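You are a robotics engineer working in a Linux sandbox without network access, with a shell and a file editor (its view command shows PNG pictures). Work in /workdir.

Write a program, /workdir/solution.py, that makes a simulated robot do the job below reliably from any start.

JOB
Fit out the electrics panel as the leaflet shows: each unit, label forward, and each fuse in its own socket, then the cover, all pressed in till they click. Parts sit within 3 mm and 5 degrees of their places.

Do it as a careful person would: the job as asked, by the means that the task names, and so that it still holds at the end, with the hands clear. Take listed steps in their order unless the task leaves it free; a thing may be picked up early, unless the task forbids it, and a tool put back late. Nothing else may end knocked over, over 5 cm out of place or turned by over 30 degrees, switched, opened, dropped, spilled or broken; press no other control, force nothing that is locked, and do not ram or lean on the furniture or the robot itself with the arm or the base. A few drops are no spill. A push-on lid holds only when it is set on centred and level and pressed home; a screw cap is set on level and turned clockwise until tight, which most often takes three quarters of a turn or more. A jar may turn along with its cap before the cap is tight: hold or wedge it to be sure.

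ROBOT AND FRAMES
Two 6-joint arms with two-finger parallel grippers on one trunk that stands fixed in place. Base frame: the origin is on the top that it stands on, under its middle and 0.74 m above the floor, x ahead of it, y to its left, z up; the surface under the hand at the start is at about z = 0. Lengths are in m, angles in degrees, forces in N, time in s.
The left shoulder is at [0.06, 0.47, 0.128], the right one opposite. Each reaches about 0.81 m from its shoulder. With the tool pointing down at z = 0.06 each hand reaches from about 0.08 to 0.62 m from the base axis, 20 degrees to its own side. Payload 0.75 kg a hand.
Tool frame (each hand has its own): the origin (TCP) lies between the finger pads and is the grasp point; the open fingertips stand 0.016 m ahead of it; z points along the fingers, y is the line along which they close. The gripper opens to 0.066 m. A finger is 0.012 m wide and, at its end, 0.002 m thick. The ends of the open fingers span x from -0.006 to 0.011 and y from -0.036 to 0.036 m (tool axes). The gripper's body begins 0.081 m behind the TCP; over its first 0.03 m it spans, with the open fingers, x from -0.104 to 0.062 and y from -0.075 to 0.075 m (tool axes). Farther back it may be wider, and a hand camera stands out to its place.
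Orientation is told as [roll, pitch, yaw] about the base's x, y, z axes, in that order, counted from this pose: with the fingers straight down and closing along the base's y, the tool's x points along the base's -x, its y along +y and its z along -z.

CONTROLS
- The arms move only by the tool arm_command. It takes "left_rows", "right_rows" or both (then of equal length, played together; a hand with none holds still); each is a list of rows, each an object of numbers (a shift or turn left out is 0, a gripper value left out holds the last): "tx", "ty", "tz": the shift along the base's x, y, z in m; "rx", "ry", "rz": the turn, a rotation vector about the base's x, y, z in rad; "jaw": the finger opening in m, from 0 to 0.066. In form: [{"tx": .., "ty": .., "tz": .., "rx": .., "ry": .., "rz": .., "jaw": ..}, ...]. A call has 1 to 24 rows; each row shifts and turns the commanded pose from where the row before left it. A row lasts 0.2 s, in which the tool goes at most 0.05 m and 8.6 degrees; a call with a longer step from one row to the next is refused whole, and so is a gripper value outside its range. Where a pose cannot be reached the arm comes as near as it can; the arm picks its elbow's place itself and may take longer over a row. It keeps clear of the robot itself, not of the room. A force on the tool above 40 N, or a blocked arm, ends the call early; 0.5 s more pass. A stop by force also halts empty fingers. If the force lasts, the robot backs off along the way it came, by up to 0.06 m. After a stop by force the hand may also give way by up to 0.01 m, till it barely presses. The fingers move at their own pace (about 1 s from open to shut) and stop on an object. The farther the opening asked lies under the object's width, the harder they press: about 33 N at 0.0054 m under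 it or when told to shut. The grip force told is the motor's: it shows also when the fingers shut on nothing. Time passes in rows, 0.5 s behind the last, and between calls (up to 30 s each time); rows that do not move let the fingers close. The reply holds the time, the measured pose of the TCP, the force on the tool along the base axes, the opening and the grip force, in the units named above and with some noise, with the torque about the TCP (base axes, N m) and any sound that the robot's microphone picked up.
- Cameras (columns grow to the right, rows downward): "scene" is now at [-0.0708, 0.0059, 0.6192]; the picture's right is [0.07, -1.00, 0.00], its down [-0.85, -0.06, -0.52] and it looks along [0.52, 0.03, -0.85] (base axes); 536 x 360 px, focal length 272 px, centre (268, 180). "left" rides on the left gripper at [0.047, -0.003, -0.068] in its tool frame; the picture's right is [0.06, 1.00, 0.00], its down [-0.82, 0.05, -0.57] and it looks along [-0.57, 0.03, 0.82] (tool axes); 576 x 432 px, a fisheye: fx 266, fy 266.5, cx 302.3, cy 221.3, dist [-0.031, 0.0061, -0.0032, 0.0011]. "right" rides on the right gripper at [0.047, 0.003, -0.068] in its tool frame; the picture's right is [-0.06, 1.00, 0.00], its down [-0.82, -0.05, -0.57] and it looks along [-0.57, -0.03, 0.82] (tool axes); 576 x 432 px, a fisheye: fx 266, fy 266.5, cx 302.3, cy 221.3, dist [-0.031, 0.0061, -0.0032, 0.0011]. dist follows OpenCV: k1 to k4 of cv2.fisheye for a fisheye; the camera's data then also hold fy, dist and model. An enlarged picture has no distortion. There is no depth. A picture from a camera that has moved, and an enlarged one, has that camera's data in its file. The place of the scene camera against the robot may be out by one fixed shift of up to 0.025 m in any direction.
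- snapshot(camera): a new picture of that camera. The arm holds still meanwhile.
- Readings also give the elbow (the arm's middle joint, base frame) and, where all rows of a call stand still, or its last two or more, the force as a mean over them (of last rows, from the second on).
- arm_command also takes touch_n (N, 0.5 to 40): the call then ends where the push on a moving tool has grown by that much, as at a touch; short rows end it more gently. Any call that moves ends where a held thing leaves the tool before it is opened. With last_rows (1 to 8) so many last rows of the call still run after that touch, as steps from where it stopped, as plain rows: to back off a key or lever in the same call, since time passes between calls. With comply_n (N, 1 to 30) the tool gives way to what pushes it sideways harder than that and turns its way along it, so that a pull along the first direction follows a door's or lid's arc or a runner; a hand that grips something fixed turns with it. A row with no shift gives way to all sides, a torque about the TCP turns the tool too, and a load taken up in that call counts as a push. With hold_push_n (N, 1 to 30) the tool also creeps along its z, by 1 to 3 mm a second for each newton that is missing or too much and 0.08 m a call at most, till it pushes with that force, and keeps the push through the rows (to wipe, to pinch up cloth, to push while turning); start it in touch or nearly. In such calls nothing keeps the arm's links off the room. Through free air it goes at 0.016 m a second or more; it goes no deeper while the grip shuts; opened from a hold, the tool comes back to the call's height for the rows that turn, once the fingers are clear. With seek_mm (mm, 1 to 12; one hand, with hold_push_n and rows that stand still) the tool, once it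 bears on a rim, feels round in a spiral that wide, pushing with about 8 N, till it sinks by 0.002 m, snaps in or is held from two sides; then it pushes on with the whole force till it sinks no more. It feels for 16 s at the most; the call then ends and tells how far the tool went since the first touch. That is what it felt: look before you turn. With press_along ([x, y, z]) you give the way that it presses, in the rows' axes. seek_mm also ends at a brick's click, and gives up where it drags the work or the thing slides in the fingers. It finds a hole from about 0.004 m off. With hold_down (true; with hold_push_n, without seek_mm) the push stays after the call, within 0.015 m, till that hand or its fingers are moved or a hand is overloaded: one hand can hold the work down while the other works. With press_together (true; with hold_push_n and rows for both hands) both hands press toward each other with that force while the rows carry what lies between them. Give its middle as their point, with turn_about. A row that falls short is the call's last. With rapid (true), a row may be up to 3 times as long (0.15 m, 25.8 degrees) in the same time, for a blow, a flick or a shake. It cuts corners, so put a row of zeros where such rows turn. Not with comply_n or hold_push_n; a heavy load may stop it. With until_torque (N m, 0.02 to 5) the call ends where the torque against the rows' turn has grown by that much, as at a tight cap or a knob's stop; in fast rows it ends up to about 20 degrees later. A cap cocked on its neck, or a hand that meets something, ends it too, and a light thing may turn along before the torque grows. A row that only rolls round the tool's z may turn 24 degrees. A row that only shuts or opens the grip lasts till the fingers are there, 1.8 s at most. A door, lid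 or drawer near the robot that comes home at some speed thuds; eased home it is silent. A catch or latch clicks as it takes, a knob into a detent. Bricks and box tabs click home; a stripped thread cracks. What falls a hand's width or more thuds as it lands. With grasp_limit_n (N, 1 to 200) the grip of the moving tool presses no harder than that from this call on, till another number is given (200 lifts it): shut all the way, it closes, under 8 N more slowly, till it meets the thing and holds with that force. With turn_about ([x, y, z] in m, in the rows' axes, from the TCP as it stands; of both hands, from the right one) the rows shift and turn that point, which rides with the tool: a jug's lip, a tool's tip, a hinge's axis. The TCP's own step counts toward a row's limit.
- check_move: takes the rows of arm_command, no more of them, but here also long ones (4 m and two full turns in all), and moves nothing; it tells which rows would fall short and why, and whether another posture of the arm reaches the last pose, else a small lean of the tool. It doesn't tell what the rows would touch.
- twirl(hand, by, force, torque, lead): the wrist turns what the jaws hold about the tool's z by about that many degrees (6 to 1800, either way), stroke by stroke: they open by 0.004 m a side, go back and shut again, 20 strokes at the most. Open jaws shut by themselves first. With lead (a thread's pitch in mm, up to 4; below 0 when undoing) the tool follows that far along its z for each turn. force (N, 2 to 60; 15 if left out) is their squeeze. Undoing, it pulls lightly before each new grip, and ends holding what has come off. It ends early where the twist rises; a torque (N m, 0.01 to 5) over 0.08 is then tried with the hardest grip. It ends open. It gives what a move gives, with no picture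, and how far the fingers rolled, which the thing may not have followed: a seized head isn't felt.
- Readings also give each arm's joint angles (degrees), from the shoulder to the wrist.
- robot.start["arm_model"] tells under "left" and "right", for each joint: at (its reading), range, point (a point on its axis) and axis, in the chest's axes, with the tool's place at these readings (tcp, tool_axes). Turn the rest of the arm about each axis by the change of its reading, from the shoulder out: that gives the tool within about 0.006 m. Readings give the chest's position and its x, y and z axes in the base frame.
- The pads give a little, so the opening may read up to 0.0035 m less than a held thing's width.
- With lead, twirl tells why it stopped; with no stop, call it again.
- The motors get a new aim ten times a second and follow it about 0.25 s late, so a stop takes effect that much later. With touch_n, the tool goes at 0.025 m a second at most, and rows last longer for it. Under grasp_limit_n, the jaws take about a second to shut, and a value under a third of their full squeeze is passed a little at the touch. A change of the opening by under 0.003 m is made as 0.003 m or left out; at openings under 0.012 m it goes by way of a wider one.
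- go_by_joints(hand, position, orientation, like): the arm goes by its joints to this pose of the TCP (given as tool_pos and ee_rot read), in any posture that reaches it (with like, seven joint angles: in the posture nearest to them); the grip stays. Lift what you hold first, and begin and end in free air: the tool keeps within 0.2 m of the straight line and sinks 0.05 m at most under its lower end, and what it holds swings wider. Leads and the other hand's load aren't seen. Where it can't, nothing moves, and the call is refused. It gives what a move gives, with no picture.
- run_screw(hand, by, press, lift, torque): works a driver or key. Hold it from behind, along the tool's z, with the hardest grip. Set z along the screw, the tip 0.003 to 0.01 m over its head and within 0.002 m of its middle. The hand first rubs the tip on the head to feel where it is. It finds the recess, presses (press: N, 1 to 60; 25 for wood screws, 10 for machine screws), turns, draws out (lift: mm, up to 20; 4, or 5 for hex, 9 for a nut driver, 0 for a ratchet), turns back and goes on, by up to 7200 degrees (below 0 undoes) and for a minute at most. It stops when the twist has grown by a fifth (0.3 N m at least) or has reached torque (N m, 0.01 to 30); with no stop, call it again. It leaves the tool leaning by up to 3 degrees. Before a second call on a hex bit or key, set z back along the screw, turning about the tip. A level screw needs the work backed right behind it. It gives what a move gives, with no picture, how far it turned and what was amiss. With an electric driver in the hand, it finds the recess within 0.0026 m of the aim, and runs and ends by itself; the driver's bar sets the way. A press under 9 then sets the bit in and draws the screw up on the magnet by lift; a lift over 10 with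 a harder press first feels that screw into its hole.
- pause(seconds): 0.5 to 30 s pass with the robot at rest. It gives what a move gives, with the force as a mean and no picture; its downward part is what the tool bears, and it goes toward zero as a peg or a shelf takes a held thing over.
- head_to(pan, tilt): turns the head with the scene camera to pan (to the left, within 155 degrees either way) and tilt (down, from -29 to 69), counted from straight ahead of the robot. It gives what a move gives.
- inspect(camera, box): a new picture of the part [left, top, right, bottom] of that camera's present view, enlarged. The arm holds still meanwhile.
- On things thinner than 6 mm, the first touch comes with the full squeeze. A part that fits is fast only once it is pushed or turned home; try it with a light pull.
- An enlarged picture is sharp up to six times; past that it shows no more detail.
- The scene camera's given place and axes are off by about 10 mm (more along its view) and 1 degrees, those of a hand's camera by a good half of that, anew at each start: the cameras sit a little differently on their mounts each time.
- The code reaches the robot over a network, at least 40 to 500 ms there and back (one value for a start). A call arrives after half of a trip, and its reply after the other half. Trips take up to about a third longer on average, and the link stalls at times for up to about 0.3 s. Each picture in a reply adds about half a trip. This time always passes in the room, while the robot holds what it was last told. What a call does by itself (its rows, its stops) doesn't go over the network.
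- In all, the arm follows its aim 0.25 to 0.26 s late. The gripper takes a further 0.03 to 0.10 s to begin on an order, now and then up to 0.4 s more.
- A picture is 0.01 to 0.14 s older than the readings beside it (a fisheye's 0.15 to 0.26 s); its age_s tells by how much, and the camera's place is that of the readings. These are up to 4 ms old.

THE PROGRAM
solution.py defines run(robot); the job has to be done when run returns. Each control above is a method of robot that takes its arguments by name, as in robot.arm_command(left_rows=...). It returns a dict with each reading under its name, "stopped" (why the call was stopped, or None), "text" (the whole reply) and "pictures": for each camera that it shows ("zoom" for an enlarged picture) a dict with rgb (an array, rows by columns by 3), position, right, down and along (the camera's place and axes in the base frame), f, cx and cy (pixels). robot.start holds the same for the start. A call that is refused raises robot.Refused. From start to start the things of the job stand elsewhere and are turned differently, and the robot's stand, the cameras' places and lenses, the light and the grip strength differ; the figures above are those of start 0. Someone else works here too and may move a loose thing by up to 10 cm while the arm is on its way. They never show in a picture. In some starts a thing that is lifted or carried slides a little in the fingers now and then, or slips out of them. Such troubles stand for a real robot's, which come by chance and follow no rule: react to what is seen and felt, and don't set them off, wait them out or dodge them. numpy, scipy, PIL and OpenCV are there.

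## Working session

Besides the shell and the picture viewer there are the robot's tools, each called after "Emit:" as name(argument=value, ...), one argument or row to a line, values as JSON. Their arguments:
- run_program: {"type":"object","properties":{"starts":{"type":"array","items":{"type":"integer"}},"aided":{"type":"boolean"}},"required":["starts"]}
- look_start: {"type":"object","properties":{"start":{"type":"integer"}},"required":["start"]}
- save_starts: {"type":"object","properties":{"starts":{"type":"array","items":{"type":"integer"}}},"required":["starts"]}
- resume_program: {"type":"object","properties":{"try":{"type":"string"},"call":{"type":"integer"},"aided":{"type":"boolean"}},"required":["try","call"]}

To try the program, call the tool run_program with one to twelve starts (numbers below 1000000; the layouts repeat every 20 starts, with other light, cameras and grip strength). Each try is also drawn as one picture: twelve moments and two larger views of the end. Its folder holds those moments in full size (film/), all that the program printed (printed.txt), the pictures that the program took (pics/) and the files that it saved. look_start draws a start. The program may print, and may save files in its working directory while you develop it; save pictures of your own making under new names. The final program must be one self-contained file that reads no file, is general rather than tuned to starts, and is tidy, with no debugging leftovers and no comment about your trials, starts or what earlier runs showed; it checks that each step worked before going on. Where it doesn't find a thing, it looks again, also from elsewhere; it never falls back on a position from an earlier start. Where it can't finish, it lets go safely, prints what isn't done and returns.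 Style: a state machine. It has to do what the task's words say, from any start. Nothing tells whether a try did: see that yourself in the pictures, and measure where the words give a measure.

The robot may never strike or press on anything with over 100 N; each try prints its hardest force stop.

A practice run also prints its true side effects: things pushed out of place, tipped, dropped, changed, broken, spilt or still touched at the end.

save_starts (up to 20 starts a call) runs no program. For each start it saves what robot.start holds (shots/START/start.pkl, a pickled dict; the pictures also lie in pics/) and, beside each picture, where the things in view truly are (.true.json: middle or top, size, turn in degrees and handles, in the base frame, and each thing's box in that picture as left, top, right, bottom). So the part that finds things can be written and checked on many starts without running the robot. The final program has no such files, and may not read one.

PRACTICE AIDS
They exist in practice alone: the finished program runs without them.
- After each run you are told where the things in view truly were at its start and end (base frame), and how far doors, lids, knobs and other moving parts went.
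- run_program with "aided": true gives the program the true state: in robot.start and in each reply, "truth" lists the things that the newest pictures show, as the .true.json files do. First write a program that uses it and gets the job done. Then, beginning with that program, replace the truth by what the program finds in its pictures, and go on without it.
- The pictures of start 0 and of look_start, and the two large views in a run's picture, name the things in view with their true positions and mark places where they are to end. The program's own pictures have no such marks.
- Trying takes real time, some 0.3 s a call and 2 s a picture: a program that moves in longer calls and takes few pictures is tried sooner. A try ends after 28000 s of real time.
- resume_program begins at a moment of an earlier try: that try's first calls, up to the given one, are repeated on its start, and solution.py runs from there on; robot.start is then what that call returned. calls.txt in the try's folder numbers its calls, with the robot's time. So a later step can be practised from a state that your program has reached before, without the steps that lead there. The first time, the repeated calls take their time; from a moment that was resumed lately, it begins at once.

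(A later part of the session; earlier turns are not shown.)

View /workdir/tmp/sc0.png

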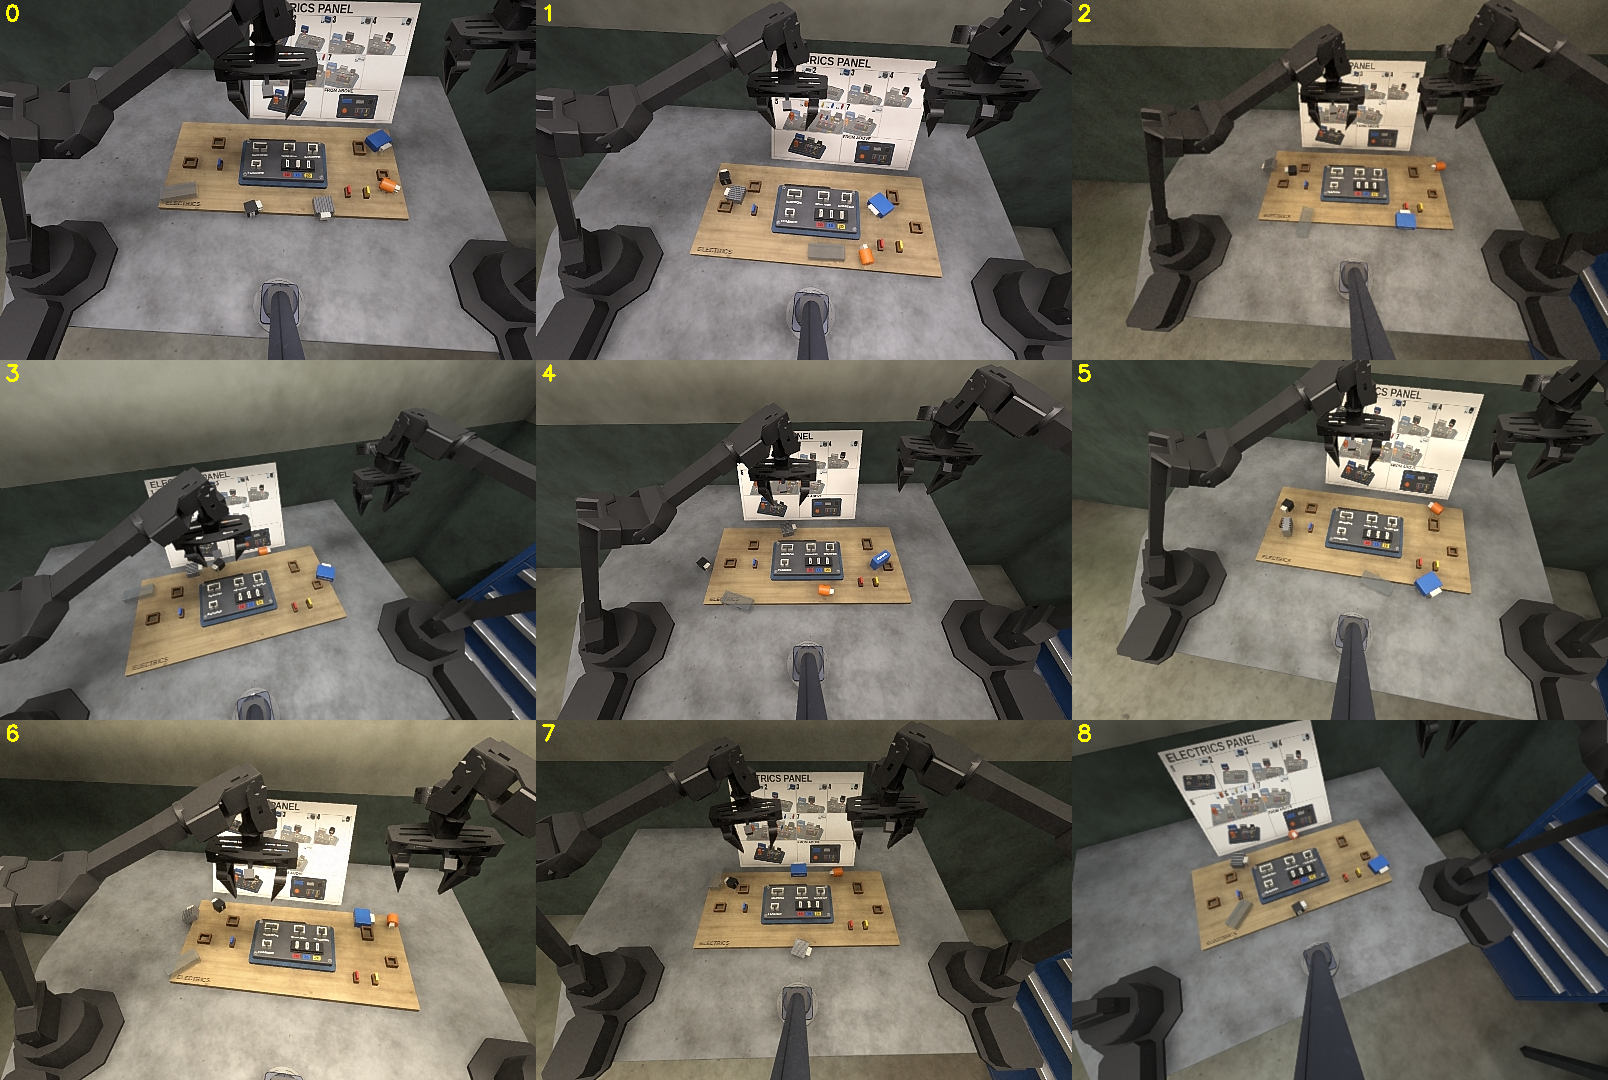

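View /workdir/tmp/sc9.png

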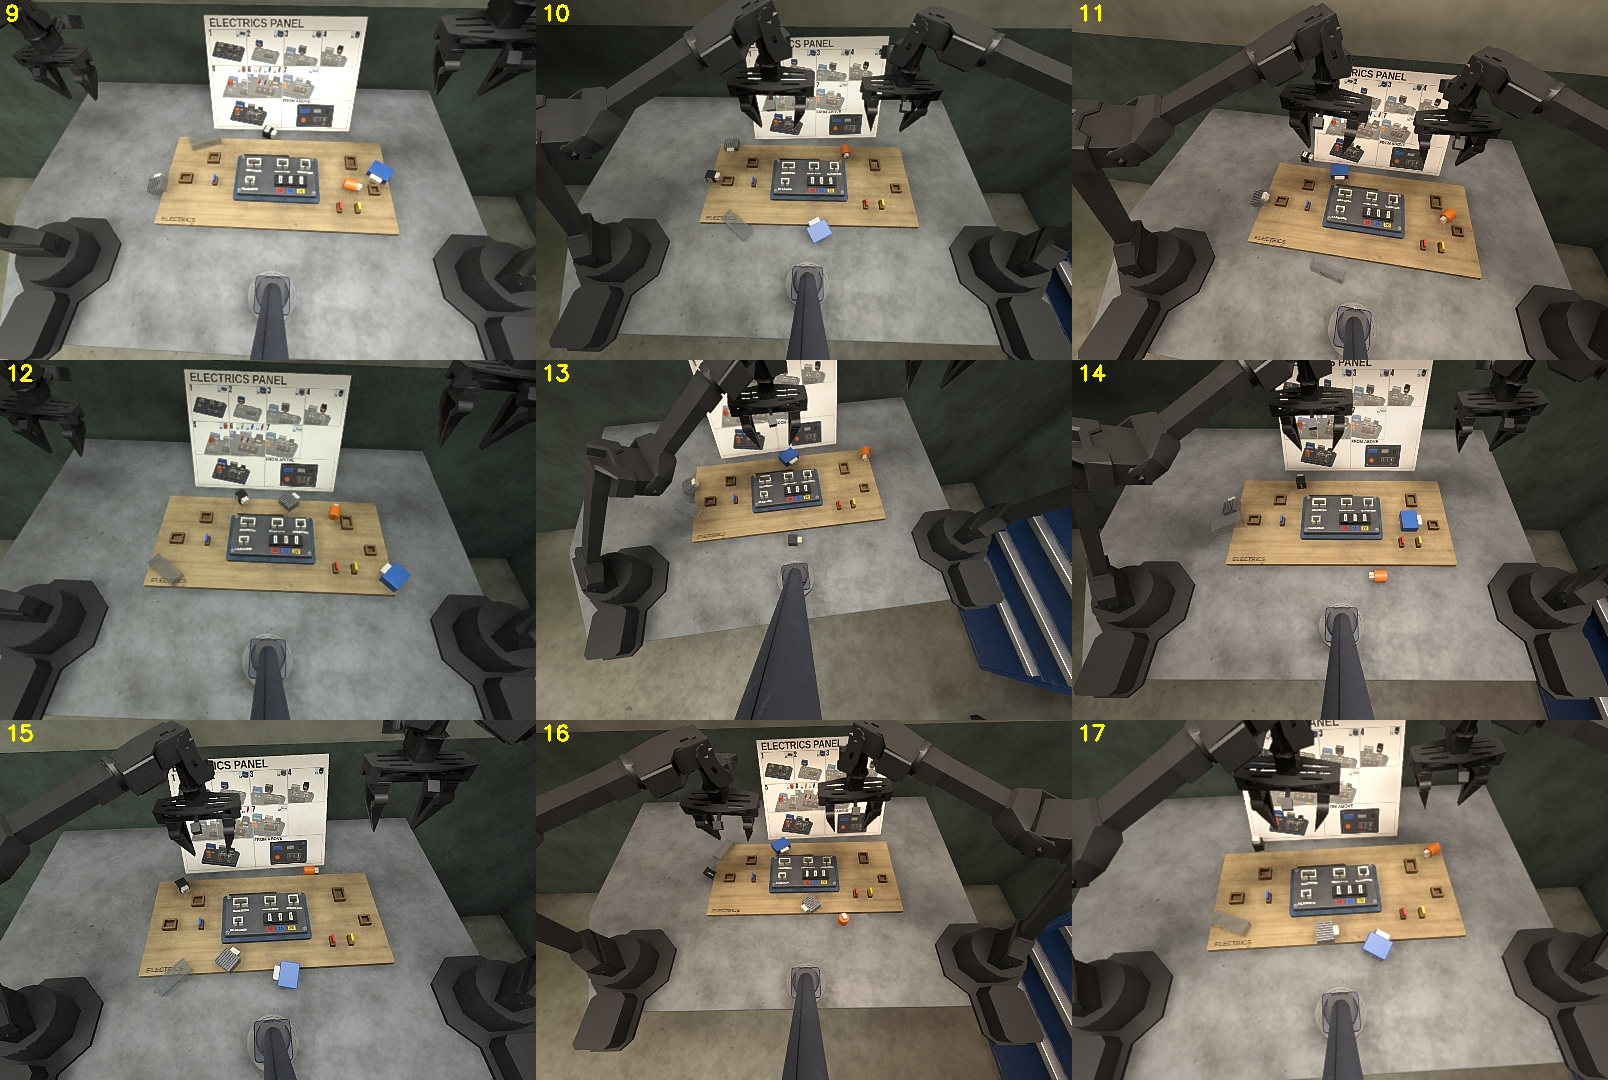

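```bash
cd /workdir; cat > solution.py <<'EOF'
import numpy as np, time
def run(robot):
    print(dir(robot))
    r=robot.arm_command(left_rows=[{"ty":0.045,"tz":0.01}]*6, right_rows=[{"ty":-0.01}]*6)
    print(r['text'])
    print(r.keys(), r['pictures'].keys())
    r=robot.head_to(pan=-5,tilt=45)
    print(r['text'])
    print(r.keys(), r['pictures'].keys())
    r=robot.snapshot(camera='scene')
    print(r['text'])
    def box(p,half):
        c=r['pictures']['scene']
        d=np.array(p)-c['position']
        u=c['cx']+c['f']*d@c['right']/(d@c['along']); v=c['cy']+c['f']*d@c['down']/(d@c['along'])
        return [int(u-half),int(v-half*2/3),int(u+half),int(v+half*2/3)]
    z=robot.inspect(camera='scene',box=box([0.6,-0.107,0.133],90))
    print(z['text']); print({k:(v.shape if k=='rgb' else v) for k,v in z['pictures']['zoom'].items()})
    for dy in (-0.07,0.07):
        for dz in (-0.06,0.05):
            z=robot.inspect(camera='scene',box=box([0.6+dz*0.5,-0.107+dy,0.133+dz],45))
    z=robot.inspect(camera='scene',box=box([0.345,0,0.03],54))
    z=robot.inspect(camera='scene',box=box([0.33,-0.2,0.03],54))
    z=robot.inspect(camera='scene',box=box([0.3,0.2,0.03],54))
    z=robot.inspect(camera='scene',box=box([0.22,0.0,0.03],54))
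    z=robot.inspect(camera='right',box=[300,20,460,140])
    print(z['text']); print({k:(v.shape if k=='rgb' else v) for k,v in z['pictures']['zoom'].items()})
EOF
```

```text
(no output)
```

Emit:
run_program(
  starts=[0],
  aided=true,
)

```text
start 0: the program ran to its end; ended at 11 s after 13 calls; force stops 0; side effects: none; picture: runs/002_start0/film.png
truly, at the start (base frame, m): ignition unit middle [0.422, -0.261, 0.026], turned 123.0 degrees; voltage regulator middle [0.215, -0.098, 0.026], turned 97.0 degrees; starter relay middle [0.207, 0.067, 0.028], turned -159.0 degrees; flasher relay middle [0.282, -0.262, 0.029], turned 155.0 degrees; red fuse middle [0.264, -0.16, 0.029], turned -90.0 degrees; blue fuse middle [0.329, 0.165, 0.029], turned -90.0 degrees; yellow fuse middle [0.264, -0.205, 0.029], turned -90.0 degrees; fuse cover middle [0.241, 0.252, 0.026], turned -76.0 degrees; electrics panel middle [0.345, 0.0, 0.034], turned -90.0 degrees; electrics board middle [0.344, 0.0, 0.014], turned -90.0 degrees; electrics leaflet middle [0.611, -0.107, 0.133], turned -90.0 degrees
truly, at the end (base frame, m): ignition unit middle [0.422, -0.261, 0.026], turned 123.0 degrees; voltage regulator middle [0.215, -0.098, 0.026], turned 97.0 degrees; starter relay middle [0.207, 0.067, 0.028], turned -159.0 degrees; flasher relay middle [0.282, -0.262, 0.029], turned 155.0 degrees; red fuse middle [0.264, -0.16, 0.029], turned -90.0 degrees; blue fuse middle [0.329, 0.165, 0.029], turned -90.0 degrees; yellow fuse middle [0.264, -0.205, 0.029], turned -90.0 degrees; fuse cover middle [0.241, 0.252, 0.026], turned -76.0 degrees; electrics leaflet middle [0.611, -0.107, 0.133], turned -90.0 degrees; electrics panel middle [0.345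, 0.0, 0.034], turned -90.0 degrees; electrics board middle [0.344, 0.0, 0.014], turned -90.0 degrees
ht joints allow a turn about the tool's z of: [150.0, -190.0]
chest position: [-0.0002, 0.0, 0.128]
chest axes: [[1.0, 0.0, 0.0], [0.0, 1.0, 0.0], [0.0, 0.0, 1.0]]
head pan, tilt: [3.8, 58.5]
dict_keys(['stopped', 'text', 'time_s', 'left_tool_pos', 'left_ee_rot', 'left_contact_force', 'left_ft_torque', 'left_gripper_width', 'left_grasp_force', 'left_joint angles', 'left_elbow', 'right_tool_pos', 'right_ee_rot', 'right_contact_force', 'right_ft_torque', 'right_gripper_width', 'right_grasp_force', 'right_joint angles', 'right_elbow', "left joints allow a turn about the tool's z of", "right joints allow a turn about the tool's z of", 'chest position', 'chest axes', 'head pan, tilt', 'truth', 'pictures']) dict_keys([])
time_s: 3.5
left_tool_pos: [0.293, 0.3075, 0.3289]
left_ee_rot: [0.0, 0.5, 0.1]
left_contact_force: [4.8, -3.3, 2.8]
left_ft_torque: [-0.12, -0.18, 0.02]
left_gripper_width: 0.066
left_grasp_force: 0.2
left_joint angles: [34.7, -11.1, 0.0, 82.7, 0.4, 108.8, 34.9]
left_elbow: [0.0608, 0.47, 0.4338]
right_tool_pos: [0.3289, -0.3619, 0.2959]
right_ee_rot: [-0.4, 0.8, 0.0]
right_contact_force: [5.0, 2.9, 4.1]
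right_ft_torque: [0.03, -0.14, 0.01]
right_gripper_width: 0.066
right_grasp_force: 0.1
right_joint angles: [21.9, -11.3, 0.0, 89.4, 0.0, 102.9, 21.8]
right_elbow: [0.0602, -0.4702, 0.4339]
chest position: [-0.0002, 0.0, 0.128]
chest axes: [[1.0, 0.0, 0.0], [0.0, 1.0, 0.0], [0.0, 0.0, 1.0]]
head pan, tilt: [-4.9, 44.9]
dict_keys(['stopped', 'text', 'time_s', 'left_tool_pos', 'left_ee_rot', 'left_contact_force', 'left_ft_torque', 'left_gripper_width', 'left_grasp_force', 'left_joint angles', 'left_elbow', 'right_tool_pos', 'right_ee_rot', 'right_contact_force', 'right_ft_torque', 'right_gripper_width', 'right_grasp_force', 'right_joint angles', 'right_elbow', 'chest position', 'chest axes', 'head pan, tilt', 'truth', 'pictures']) dict_keys([])
taken
2.98 times; it has an f, cx and cy of its own
{'position': array([-0.0506, -0.0094,  0.6428]), 'right': array([-0.0857, -0.9963,  0.    ]), 'down': array([-0.7038,  0.0606, -0.7078]), 'along': array([ 0.7052, -0.0607, -0.7064]), 'f': 811.0, 'cx': 229.3, 'cy': 281.2, 'age_s': 0.099, 'rgb': (360, 536, 3)}
2.29 times; it has an f, cx and cy of its own
{'position': array([ 0.2815, -0.3586,  0.3652]), 'right': array([ 0.0585,  0.9983, -0.0093]), 'down': array([ 0.8265, -0.0432,  0.5612]), 'along': array([ 0.5599, -0.0405, -0.8276]), 'f': 610.0, 'cx': 6.6, 'cy': 746.6, 'age_s': 0.203, 'rgb': (576, 576, 3)}
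```

```bash
cd /workdir; ls runs/002_start0 runs/002_start0/*/; cat runs/002_start0/calls.txt; cat runs/002_start0/printed.txt | head -30 | cut -c1-900; cat > mont.py <<'EOF'
import sys,cv2,numpy as np
def mont(files,out,cols=3,w=None):
    ims=[cv2.imread(f) if isinstance(f,str) else f for f in files]
    H=max(i.shape[0] for i in ims); W=max(i.shape[1] for i in ims)
    if w: H=int(H*w/W); W=w
    o=[]
    for f,i in zip(files,ims):
        s=min(H/i.shape[0],W/i.shape[1]); 
        i=cv2.resize(i,None,fx=s,fy=s,interpolation=cv2.INTER_AREA if s<1 else cv2.INTER_CUBIC)
        c=np.zeros((H,W,3),np.uint8); c[:i.shape[0],:i.shape[1]]=i[:H,:W]
        if isinstance(f,str): cv2.putText(c,f.split('/')[-1],(3,14),0,0.5,(0,255,255),1)
        o.append(c)
    while len(o)%cols: o.append(np.zeros((H,W,3),np.uint8))
    cv2.imwrite(out,np.vstack([np.hstack(o[k:k+cols]) for k in range(0,len(o),cols)]))
if __name__=='__main__':
    mont(sys.argv[4:],sys.argv[1],int(sys.argv[2]),int(sys.argv[3]) or None)
EOF
python3 mont.py tmp/m.png 3 0 $(ls runs/002_start0/pics/*zoom*.png | head -9)
```

```text
runs/002_start0:
calls.txt
film
film.png
pics
printed.txt
solution.py

runs/002_start0/film/:
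00_0s.png
01_0s.png
02_4s.png
03_4s.png
04_4s.png
05_4s.png
06_10s.png
07_10s.png
08_10s.png
09_10s.png
10_11s.png
11_11s.png

runs/002_start0/pics/:
000_left.json
000_left.png
000_right.json
000_right.png
000_scene.json
000_scene.png
003_scene.json
003_scene.png
004_zoom.json
004_zoom.png
005_zoom.json
005_zoom.png
006_zoom.json
006_zoom.png
007_zoom.json
007_zoom.png
008_zoom.json
008_zoom.png
009_zoom.json
009_zoom.png
010_zoom.json
010_zoom.png
011_zoom.json
011_zoom.png
013_zoom.json
013_zoom.png
014_zoom.json
014_zoom.png
1 2.0 s arm_command
2 3.5 s head_to
3 4.0 s snapshot
4 4.8 s inspect
5 5.5 s inspect
6 6.2 s inspect
7 7.0 s inspect
8 7.6 s inspect
9 8.2 s inspect
10 8.9 s inspect
11 9.5 s inspect
12 10.2 s inspect
13 11.0 s inspect
['Refused', '__class__', '__delattr__', '__dict__', '__dir__', '__doc__', '__eq__', '__firstlineno__', '__format__', '__ge__', '__getattr__', '__getattribute__', '__getstate__', '__gt__', '__hash__', '__init__', '__init_subclass__', '__le__', '__lt__', '__module__', '__ne__', '__new__', '__reduce__', '__reduce_ex__', '__repr__', '__setattr__', '__sizeof__', '__static_attributes__', '__str__', '__subclasshook__', '__weakref__', '_answer', '_n', 'start']
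time_s: 2.0
left_tool_pos: [0.2929, 0.3061, 0.329]
left_ee_rot: [-0.1, 0.4, 0.0]
left_contact_force: [4.6, -3.7, 4.4]
left_ft_torque: [-0.1, -0.21, 0.0]
left_gripper_width: 0.066
left_grasp_force: 0.1
left_joint angles: [34.9, -11.0, 0.0, 82.6, 0.3, 108.7, 35.0]
left_elbow: [0.061, 0.4689, 0.434]
right_tool_pos: [0.3291, -0.3615, 0.296]
right_ee_rot: [-0.4, 0.8, 0.1]
right_contact_force: [6.5, 2.6, 3.8]
right_ft_torque: [0.04, -0.09, 0.0]
right_gripper_width: 0.066
right_grasp_force: 0.1
right_joint angles: [22.0, -11.3, 0.0, 89.3, 0.0, 102.8, 21.9]
right_elbow: [0.0602, -0.4702, 0.4339]
left joints allow a turn about the tool's z of: [210.0, -140.0]
right joints allow a turn about the tool's z of: [150.0, -190.0]
chest position: [-0.0002, 0.0, 0.128]
chest axes: [[1.0, 0.0, 0.0], [0.0, 1.0, 0.0], [0.0, 0.0, 1.0]]
head pan, tilt: [3.8, 58.5]
dict_keys(['stopped', 'text', 'time_s', 'left_tool_pos', 'left_ee_rot', 'left_contact_force', 'left_ft_torque', 'left_gripper_width', 'left_grasp_force', 'left_joint angles', 'left_elbow', 'right_tool_pos', 'right_ee_rot', 'right_contact_force', 'right_ft_torque', 'right_gripper_width', 'right_grasp_force', 'right_joint angles', 'right_elbow', "left joints allow a turn about the tool's z of", "right joints allow a turn about the tool's z of", 'chest position', 'chest axes', 'head pan, tilt', 'truth', 'pictures']) dict_keys([])
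time_s: 3.5
left_tool_pos: [0.293, 0.3075, 0.3289]
left_ee_rot: [0.0, 0.5, 0.1]
left_contact_force: [4.8, -3.3, 2.8]
left_ft_torque: [-0.12, -0.18, 0.02]
left_gripper_width: 0.066
```

View /workdir/tmp/m.png

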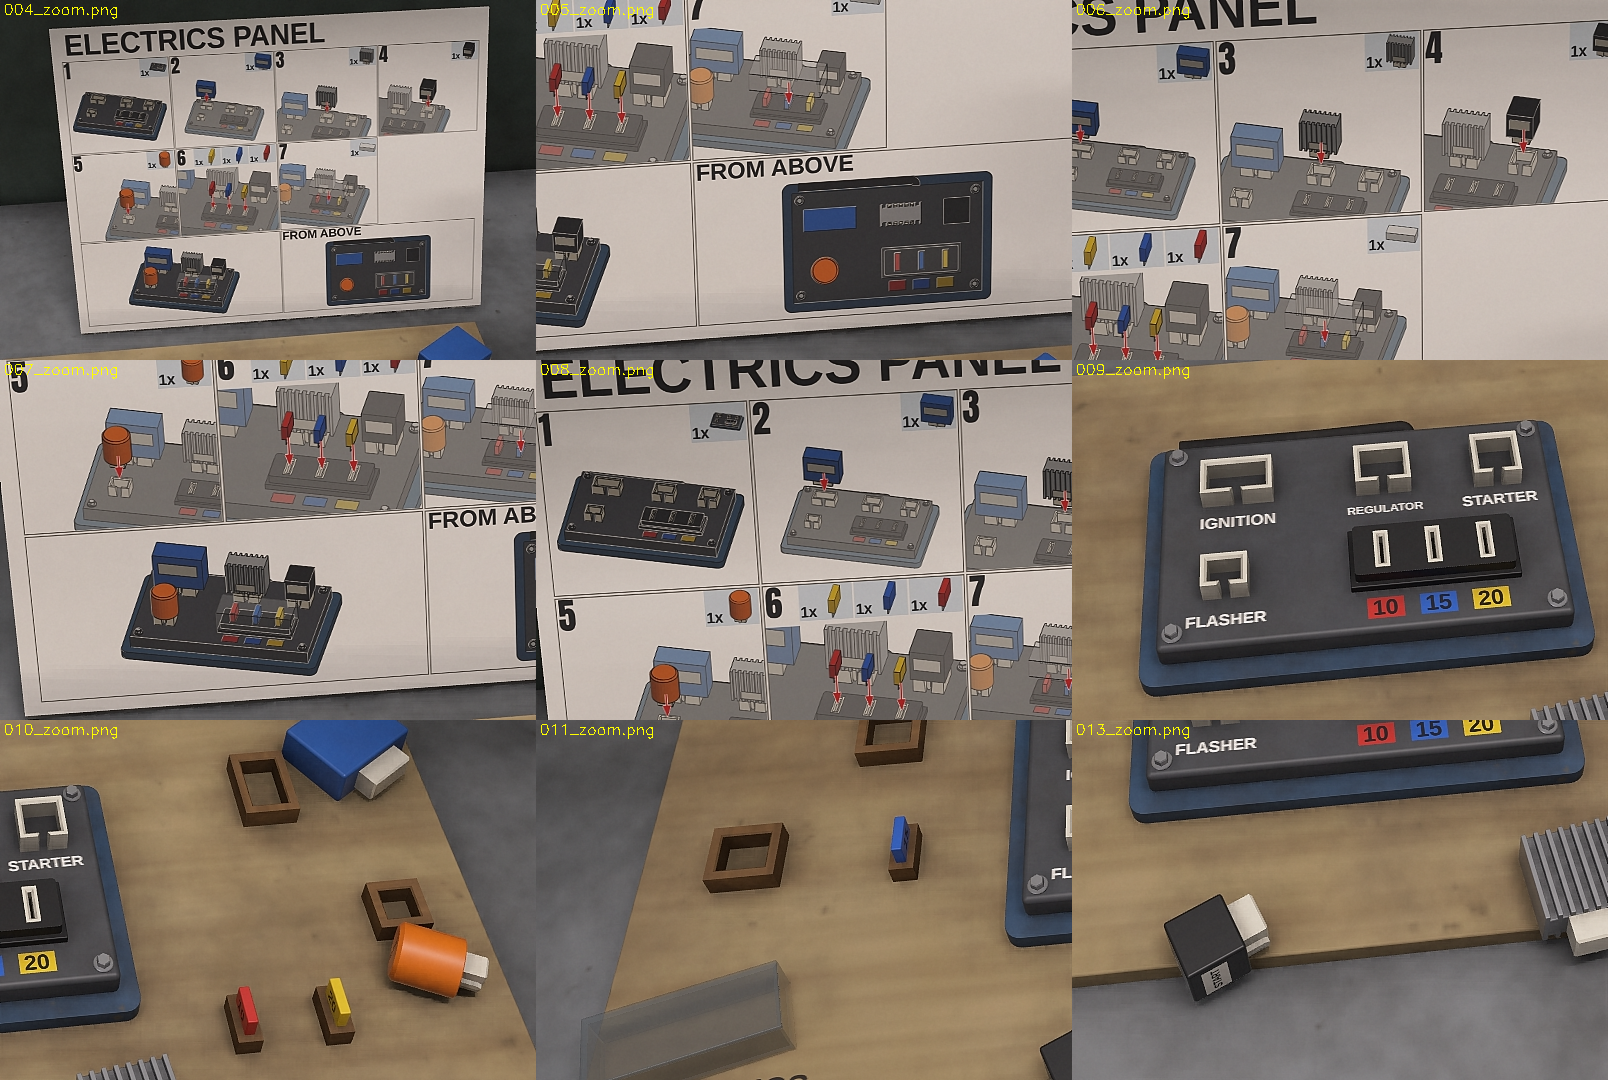

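View /workdir/runs/002_start0/film.png

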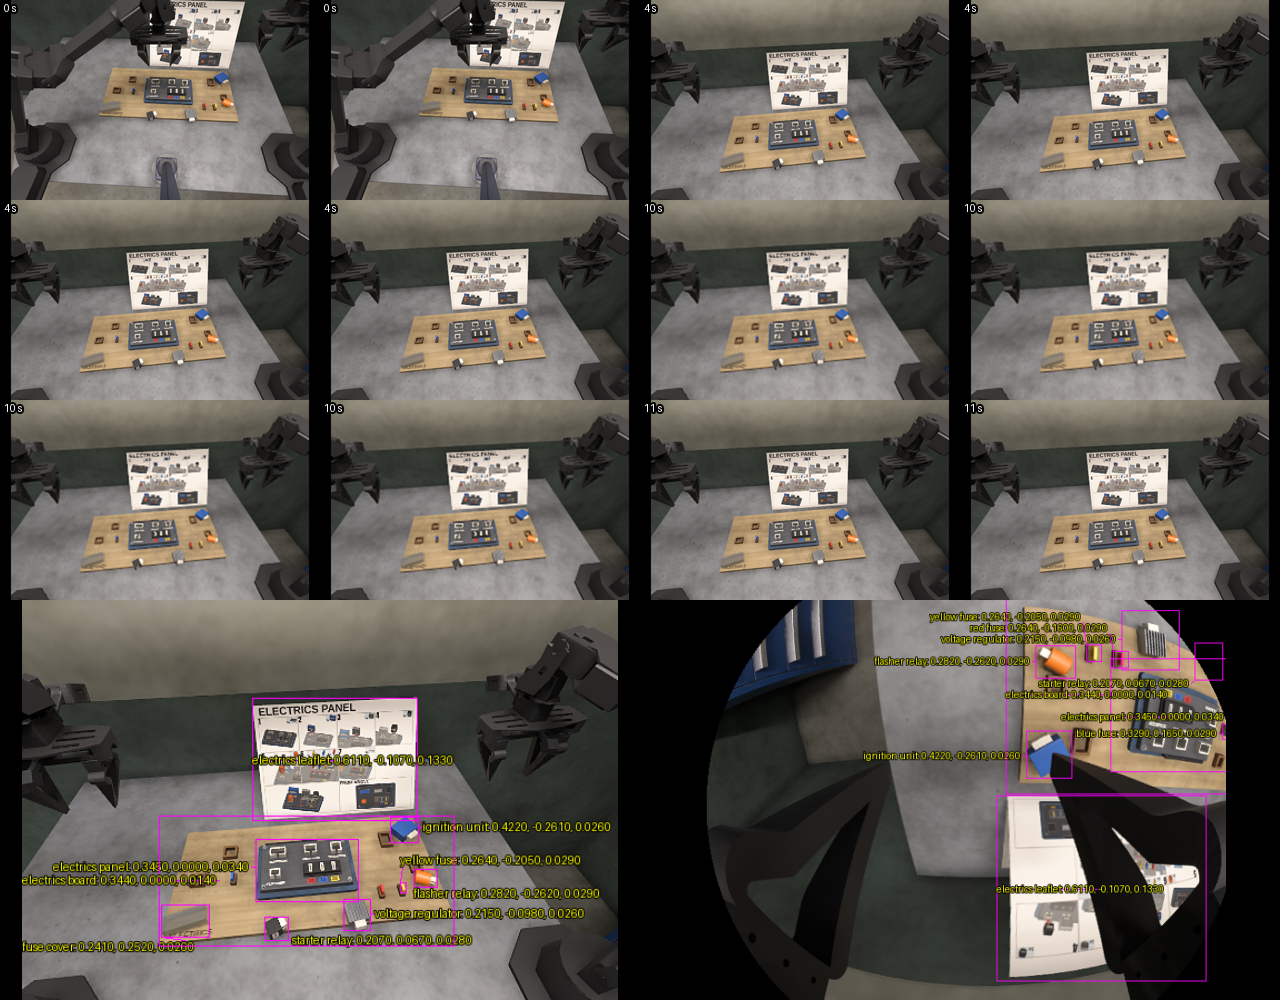

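```bash
cd /workdir; cat > solution.py <<'EOF'
import numpy as np, time, os, json
from scipy.spatial.transform import Rotation as Rot
R0=np.diag([-1.,1,-1])
def run(robot):
    print(os.getcwd(), os.listdir('.'), os.path.exists('/workdir/mont.py'), os.cpu_count())
    print(json.dumps(robot.start['truth'])[:1500])
    st=robot.start
    cmd={h:[np.array(st[h+'_tool_pos']),Rot.from_euler('xyz',st[h+'_ee_rot'],degrees=True)] for h in ('left','right')}
    def go(h,p,e,jaw=None):
        p=np.array(p); R=Rot.from_euler('xyz',e,degrees=True)
        d=p-cmd[h][0]; rv=(R*cmd[h][1].inv()).as_rotvec()
        n=int(max(np.linalg.norm(d)/0.03,np.linalg.norm(rv)/0.12))+1
        row=dict(zip(('tx','ty','tz','rx','ry','rz'),map(float,np.r_[d,rv]/n)))
        if jaw is not None: row['jaw']=jaw
        rows=[row]*n+[{}]*2
        while rows:
            r=robot.arm_command(**{h+'_rows':rows[:24]}); rows=rows[24:]
        cmd[h]=[p,R]
        print(h,p,e,'->',r[h+'_tool_pos'],r[h+'_ee_rot'],r[h+'_contact_force'],r['stopped'],r[h+'_joint angles'])
        return r
    def zs(p,half):
        c=robot.snapshot(camera='scene')['pictures']['scene'] if not hasattr(zs,'c') else zs.c
        zs.c=c
        d=np.array(p)-c['position']
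        u=c['cx']+c['f']*d@c['right']/(d@c['along']); v=c['cy']+c['f']*d@c['down']/(d@c['along'])
        return robot.inspect(camera='scene',box=[int(u-half),int(v-half*2/3),int(u+half),int(v+half*2/3)])
    go('left',[0.3,0.3,0.2],[0,0,0])
    go('right',[0.32,-0.02,0.13],[0,0,0])
    zs([0.32,-0.02,0.2],90)
    zs([0.32,-0.02,0.15],45)
    robot.snapshot(camera='right')
    for box in ([0,0,576,432],[102,21,502,421],[152,20,452,320],[252,130,352,230]):
        z=robot.inspect(camera='right',box=box)
        print(z['text']); print({k:(v.shape if k=='rgb' else v) for k,v in z['pictures']['zoom'].items()})
    go('right',[0.32,-0.02,0.13],[0,0,90])
    zs([0.32,-0.02,0.2],90)
    zs([0.32,-0.02,0.15],45)
    go('right',[0.32,-0.02,0.13],[0,0,90],0.0)
    r=robot.pause(seconds=1)
    print(r['text'])
    z=robot.inspect(camera='right',box=[152,20,452,320])
    go('right',[0.32,-0.02,0.13],[0,0,0],0.0)
    zs([0.32,-0.02,0.15],45)
EOF
```

```text
(no output)
```

Emit:
run_program(
  starts=[0],
  aided=true,
)

```text
start 0: the program ran to its end; ended at 28 s after 18 calls; force stops 0; side effects: none; picture: runs/003_start0/film.png
truly, at the start (base frame, m): ignition unit middle [0.422, -0.261, 0.026], turned 123.0 degrees; voltage regulator middle [0.215, -0.098, 0.026], turned 97.0 degrees; starter relay middle [0.207, 0.067, 0.028], turned -159.0 degrees; flasher relay middle [0.282, -0.262, 0.029], turned 155.0 degrees; red fuse middle [0.264, -0.16, 0.029], turned -90.0 degrees; blue fuse middle [0.329, 0.165, 0.029], turned -90.0 degrees; yellow fuse middle [0.264, -0.205, 0.029], turned -90.0 degrees; fuse cover middle [0.241, 0.252, 0.026], turned -76.0 degrees; electrics panel middle [0.345, 0.0, 0.034], turned -90.0 degrees; electrics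 board middle [0.344, 0.0, 0.014], turned -90.0 degrees; electrics leaflet middle [0.611, -0.107, 0.133], turned -90.0 degrees
truly, at the end (base frame, m): ignition unit middle [0.422, -0.261, 0.026], turned 123.0 degrees; voltage regulator middle [0.215, -0.098, 0.026], turned 97.0 degrees; starter relay middle [0.207, 0.067, 0.028], turned -159.0 degrees; flasher relay middle [0.282, -0.262, 0.029], turned 155.0 degrees; red fuse middle [0.264, -0.16, 0.029], turned -90.0 degrees; blue fuse middle [0.329, 0.165, 0.029], turned -90.0 degrees; yellow fuse middle [0.264, -0.205, 0.029], turned -90.0 degrees; fuse cover middle [0.241, 0.252, 0.026], turned -76.0 degrees; electrics panel middle [0.345, 0.0, 0.034], turned -90.0 degrees; electrics board middle [0.344, 0.0, 0.014], turned -90.0 degrees; electrics leaflet middle [0.611, -0.107, 0.133], turned -90.0 degrees
 58.9, -0.2, 87.2, 59.9]
0.50 times; it has an f, cx and cy of its own
{'position': array([ 0.271 , -0.0192,  0.1976]), 'right': array([ 0.0575,  0.9984, -0.004 ]), 'down': array([ 0.8159, -0.0447,  0.5765]), 'along': array([ 0.5753, -0.0364, -0.8171]), 'f': 134.3, 'cx': 287.8, 'cy': 287.8, 'age_s': 0.214, 'rgb': (576, 576, 3)}
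0.78 times; it has an f, cx and cy of its own
{'position': array([ 0.2711, -0.0191,  0.1976]), 'right': array([ 0.0574,  0.9984, -0.004 ]), 'down': array([ 0.8158, -0.0447,  0.5766]), 'along': array([ 0.5754, -0.0363, -0.817 ]), 'f': 208.3, 'cx': 288.7, 'cy': 288.7, 'age_s': 0.187, 'rgb': (576, 576, 3)}
1.25 times; it has an f, cx and cy of its own
{'position': array([ 0.2711, -0.019 ,  0.1976]), 'right': array([ 0.0573,  0.9984, -0.0039]), 'down': array([ 0.8158, -0.0445,  0.5767]), 'along': array([ 0.5755, -0.0362, -0.817 ]), 'f': 331.9, 'cx': 288.6, 'cy': 406.6, 'age_s': 0.213, 'rgb': (576, 576, 3)}
5.44 times; it has an f, cx and cy of its own
{'position': array([ 0.2711, -0.019 ,  0.1976]), 'right': array([ 0.0573,  0.9984, -0.0038]), 'down': array([ 0.8157, -0.0446,  0.5767]), 'along': array([ 0.5755, -0.0362, -0.817 ]), 'f': 1447.1, 'cx': 289.7, 'cy': 526.8, 'age_s': 0.216, 'rgb': (576, 576, 3)}
right [ 0.32 -0.02  0.13] [0, 0, 90] -> [0.3186, -0.0228, 0.1287] [1.0, 0.2, 90.0] [-2.2, -2.6, 0.1] None [59.7, 34.6, 0.0, 57.8, 0.7, 88.3, -30.4]
right [ 0.32 -0.02  0.13] [0, 0, 90] -> [0.3187, -0.0226, 0.1279] [1.0, 0.2, 90.0] [-0.7, -2.4, -0.4] None [59.7, 34.7, 0.0, 57.8, 0.7, 88.2, -30.4]
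time_s: 21.8
left_tool_pos: [0.3004, 0.3016, 0.203]
left_ee_rot: [-0.3, 0.7, -0.1]
left_contact_force: [1.4, -1.4, 1.2]
left_mean force: [2.19, -1.39, 0.31]
left_ft_torque: [0.07, 0.05, 0.0]
left_gripper_width: 0.066
left_grasp_force: 0.1
left_joint angles: [34.5, -11.9, 0.0, 107.8, 0.6, 84.5, 34.3]
left_elbow: [0.057, 0.4722, 0.4341]
right_tool_pos: [0.3188, -0.0225, 0.1277]
right_ee_rot: [1.0, 0.2, 90.0]
right_contact_force: [-0.8, -2.5, -0.1]
right_mean force: [-1.56, -2.43, 0.37]
right_ft_torque: [-0.14, -0.03, -0.02]
right_gripper_width: 0.0
right_grasp_force: 25.8
right_joint angles: [59.7, 34.7, 0.0, 57.8, 0.7, 88.2, -30.4]
right_elbow: [0.1711, -0.2801, 0.3412]
chest position: [-0.0002, 0.0, 0.128]
chest axes: [[1.0, 0.0, 0.0], [0.0, 1.0, 0.0], [0.0, 0.0, 1.0]]
head pan, tilt: [3.8, 58.5]
right [ 0.32 -0.02  0.13] [0, 0, 0] -> [0.3198, -0.0225, 0.1228] [-0.6, 0.0, -0.1] [-2.3, -4.8, -1.7] None [60.0, 34.7, 0.0, 58.7, -0.2, 87.1, 60.1]
```

```bash
cd /workdir; d=$(ls -d runs/*|tail -1); head -c 5000 $d/printed.txt; ls $d/pics; python3 mont.py tmp/m.png 4 480 $(ls $d/pics/*.png | tail -n +4| grep -v scene | head -12)
```

```text
/workdir/runs/003_start0 ['.link', 'solution.py', 'printed.txt', 'pics'] True 2
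[{"name": "ignition unit", "centre": [0.422, -0.261, 0.026], "size": [0.056, 0.024, 0.056], "yaw": 123.0, "tilt": 90, "foot_top_z": [0.014, 0.038]}, {"name": "voltage regulator", "centre": [0.215, -0.098, 0.026], "size": [0.044, 0.024, 0.052], "yaw": 97.0, "tilt": 90, "foot_top_z": [0.014, 0.038]}, {"name": "starter relay", "centre": [0.207, 0.067, 0.028], "size": [0.028, 0.028, 0.04], "yaw": -159.0, "tilt": 90, "foot_top_z": [0.014, 0.042]}, {"name": "flasher relay", "centre": [0.282, -0.262, 0.029], "size": [0.03, 0.03, 0.044], "yaw": 155.0, "tilt": 90, "foot_top_z": [0.013, 0.045]}, {"name": "red fuse", "centre": [0.264, -0.16, 0.029], "size": [0.005, 0.019, 0.02], "yaw": -90.0, "tilt": 0, "foot_top_z": [0.02, 0.039]}, {"name": "blue fuse", "centre": [0.329, 0.165, 0.029], "size": [0.005, 0.019, 0.02], "yaw": -90.0, "tilt": 0, "foot_top_z": [0.02, 0.039]}, {"name": "yellow fuse", "centre": [0.264, -0.205, 0.029], "size": [0.005, 0.019, 0.02], "yaw": -90.0, "tilt": 0, "foot_top_z": [0.02, 0.039]}, {"name": "fuse cover", "centre": [0.241, 0.252, 0.026], "size": [0.085, 0.033, 0.024], "yaw": -76.0, "tilt": 0, "foot_top_z": [0.014, 0.038]}, {"name": "electrics panel", "centre": [0.345, 0.0, 0.034], "size": [0.224, 0.141, 0.039], "yaw": -90.0, "tilt": 0, "foot_top_z": [0.014, 0.053]}, {"name": "electrics board", "centre": [0.344, 0.0, 0.014], "size": [0.6, 0.28, 0.027], "yaw": -90.0, "tilt": 0, "foot_top_z": [0.0, 0.027]}, {"name": "electrics leaflet", "centre": [0.611, -0.107,
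left [0.3 0.3 0.2] [0, 0, 0] -> [0.3013, 0.3009, 0.2032] [-0.1, 0.8, -0.2] [4.9, -4.5, 3.0] None [34.6, -11.5, 0.0, 107.5, 0.6, 84.7, 34.3]
right [ 0.32 -0.02  0.13] [0, 0, 0] -> [0.3183, -0.0232, 0.129] [-0.2, -0.1, 0.0] [-6.3, -11.4, -2.5] None [60.0, 34.0, 0.0, 58.9, -0.2, 87.2, 59.9]
0.50 times; it has an f, cx and cy of its own
{'position': array([ 0.271 , -0.0192,  0.1976]), 'right': array([ 0.0575,  0.9984, -0.004 ]), 'down': array([ 0.8159, -0.0447,  0.5765]), 'along': array([ 0.5753, -0.0364, -0.8171]), 'f': 134.3, 'cx': 287.8, 'cy': 287.8, 'age_s': 0.214, 'rgb': (576, 576, 3)}
0.78 times; it has an f, cx and cy of its own
{'position': array([ 0.2711, -0.0191,  0.1976]), 'right': array([ 0.0574,  0.9984, -0.004 ]), 'down': array([ 0.8158, -0.0447,  0.5766]), 'along': array([ 0.5754, -0.0363, -0.817 ]), 'f': 208.3, 'cx': 288.7, 'cy': 288.7, 'age_s': 0.187, 'rgb': (576, 576, 3)}
1.25 times; it has an f, cx and cy of its own
{'position': array([ 0.2711, -0.019 ,  0.1976]), 'right': array([ 0.0573,  0.9984, -0.0039]), 'down': array([ 0.8158, -0.0445,  0.5767]), 'along': array([ 0.5755, -0.0362, -0.817 ]), 'f': 331.9, 'cx': 288.6, 'cy': 406.6, 'age_s': 0.213, 'rgb': (576, 576, 3)}
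5.44 times; it has an f, cx and cy of its own
{'position': array([ 0.2711, -0.019 ,  0.1976]), 'right': array([ 0.0573,  0.9984, -0.0038]), 'down': array([ 0.8157, -0.0446,  0.5767]), 'along': array([ 0.5755, -0.0362, -0.817 ]), 'f': 1447.1, 'cx': 289.7, 'cy': 526.8, 'age_s': 0.216, 'rgb': (576, 576, 3)}
right [ 0.32 -0.02  0.13] [0, 0, 90] -> [0.3186, -0.0228, 0.1287] [1.0, 0.2, 90.0] [-2.2, -2.6, 0.1] None [59.7, 34.6, 0.0, 57.8, 0.7, 88.3, -30.4]
right [ 0.32 -0.02  0.13] [0, 0, 90] -> [0.3187, -0.0226, 0.1279] [1.0, 0.2, 90.0] [-0.7, -2.4, -0.4] None [59.7, 34.7, 0.0, 57.8, 0.7, 88.2, -30.4]
time_s: 21.8
left_tool_pos: [0.3004, 0.3016, 0.203]
left_ee_rot: [-0.3, 0.7, -0.1]
left_contact_force: [1.4, -1.4, 1.2]
left_mean force: [2.19, -1.39, 0.31]
left_ft_torque: [0.07, 0.05, 0.0]
left_gripper_width: 0.066
left_grasp_force: 0.1
left_joint angles: [34.5, -11.9, 0.0, 107.8, 0.6, 84.5, 34.3]
left_elbow: [0.057, 0.4722, 0.4341]
right_tool_pos: [0.3188, -0.0225, 0.1277]
right_ee_rot: [1.0, 0.2, 90.0]
right_contact_force: [-0.8, -2.5, -0.1]
right_mean force: [-1.56, -2.43, 0.37]
right_ft_torque: [-0.14, -0.03, -0.02]
right_gripper_width: 0.0
right_grasp_force: 25.8
right_joint angles: [59.7, 34.7, 0.0, 57.8, 0.7, 88.2, -30.4]
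right_elbow: [0.1711, -0.2801, 0.3412]
chest position: [-0.0002, 0.0, 0.128]
chest axes: [[1.0, 0.0, 0.0], [0.0, 1.0, 0.0], [0.0, 0.0, 1.0]]
head pan, tilt: [3.8, 58.5]
right [ 0.32 -0.02  0.13] [0, 0, 0] -> [0.3198, -0.0225, 0.1228] [-0.6, 0.0, -0.1] [-2.3, -4.8, -1.7] None [60.0, 34.7, 0.0, 58.7, -0.2, 87.1, 60.1]
000_left.json
000_left.png
000_right.json
000_right.png
000_scene.json
000_scene.png
004_scene.json
004_scene.png
005_zoom.json
005_zoom.png
006_zoom.json
006_zoom.png
007_right.json
007_right.png
008_zoom.json
008_zoom.png
009_zoom.json
009_zoom.png
010_zoom.json
010_zoom.png
011_zoom.json
011_zoom.png
014_zoom.json
014_zoom.png
015_zoom.json
015_zoom.png
019_zoom.json
019_zoom.png
021_zoom.json
021_zoom.png
```

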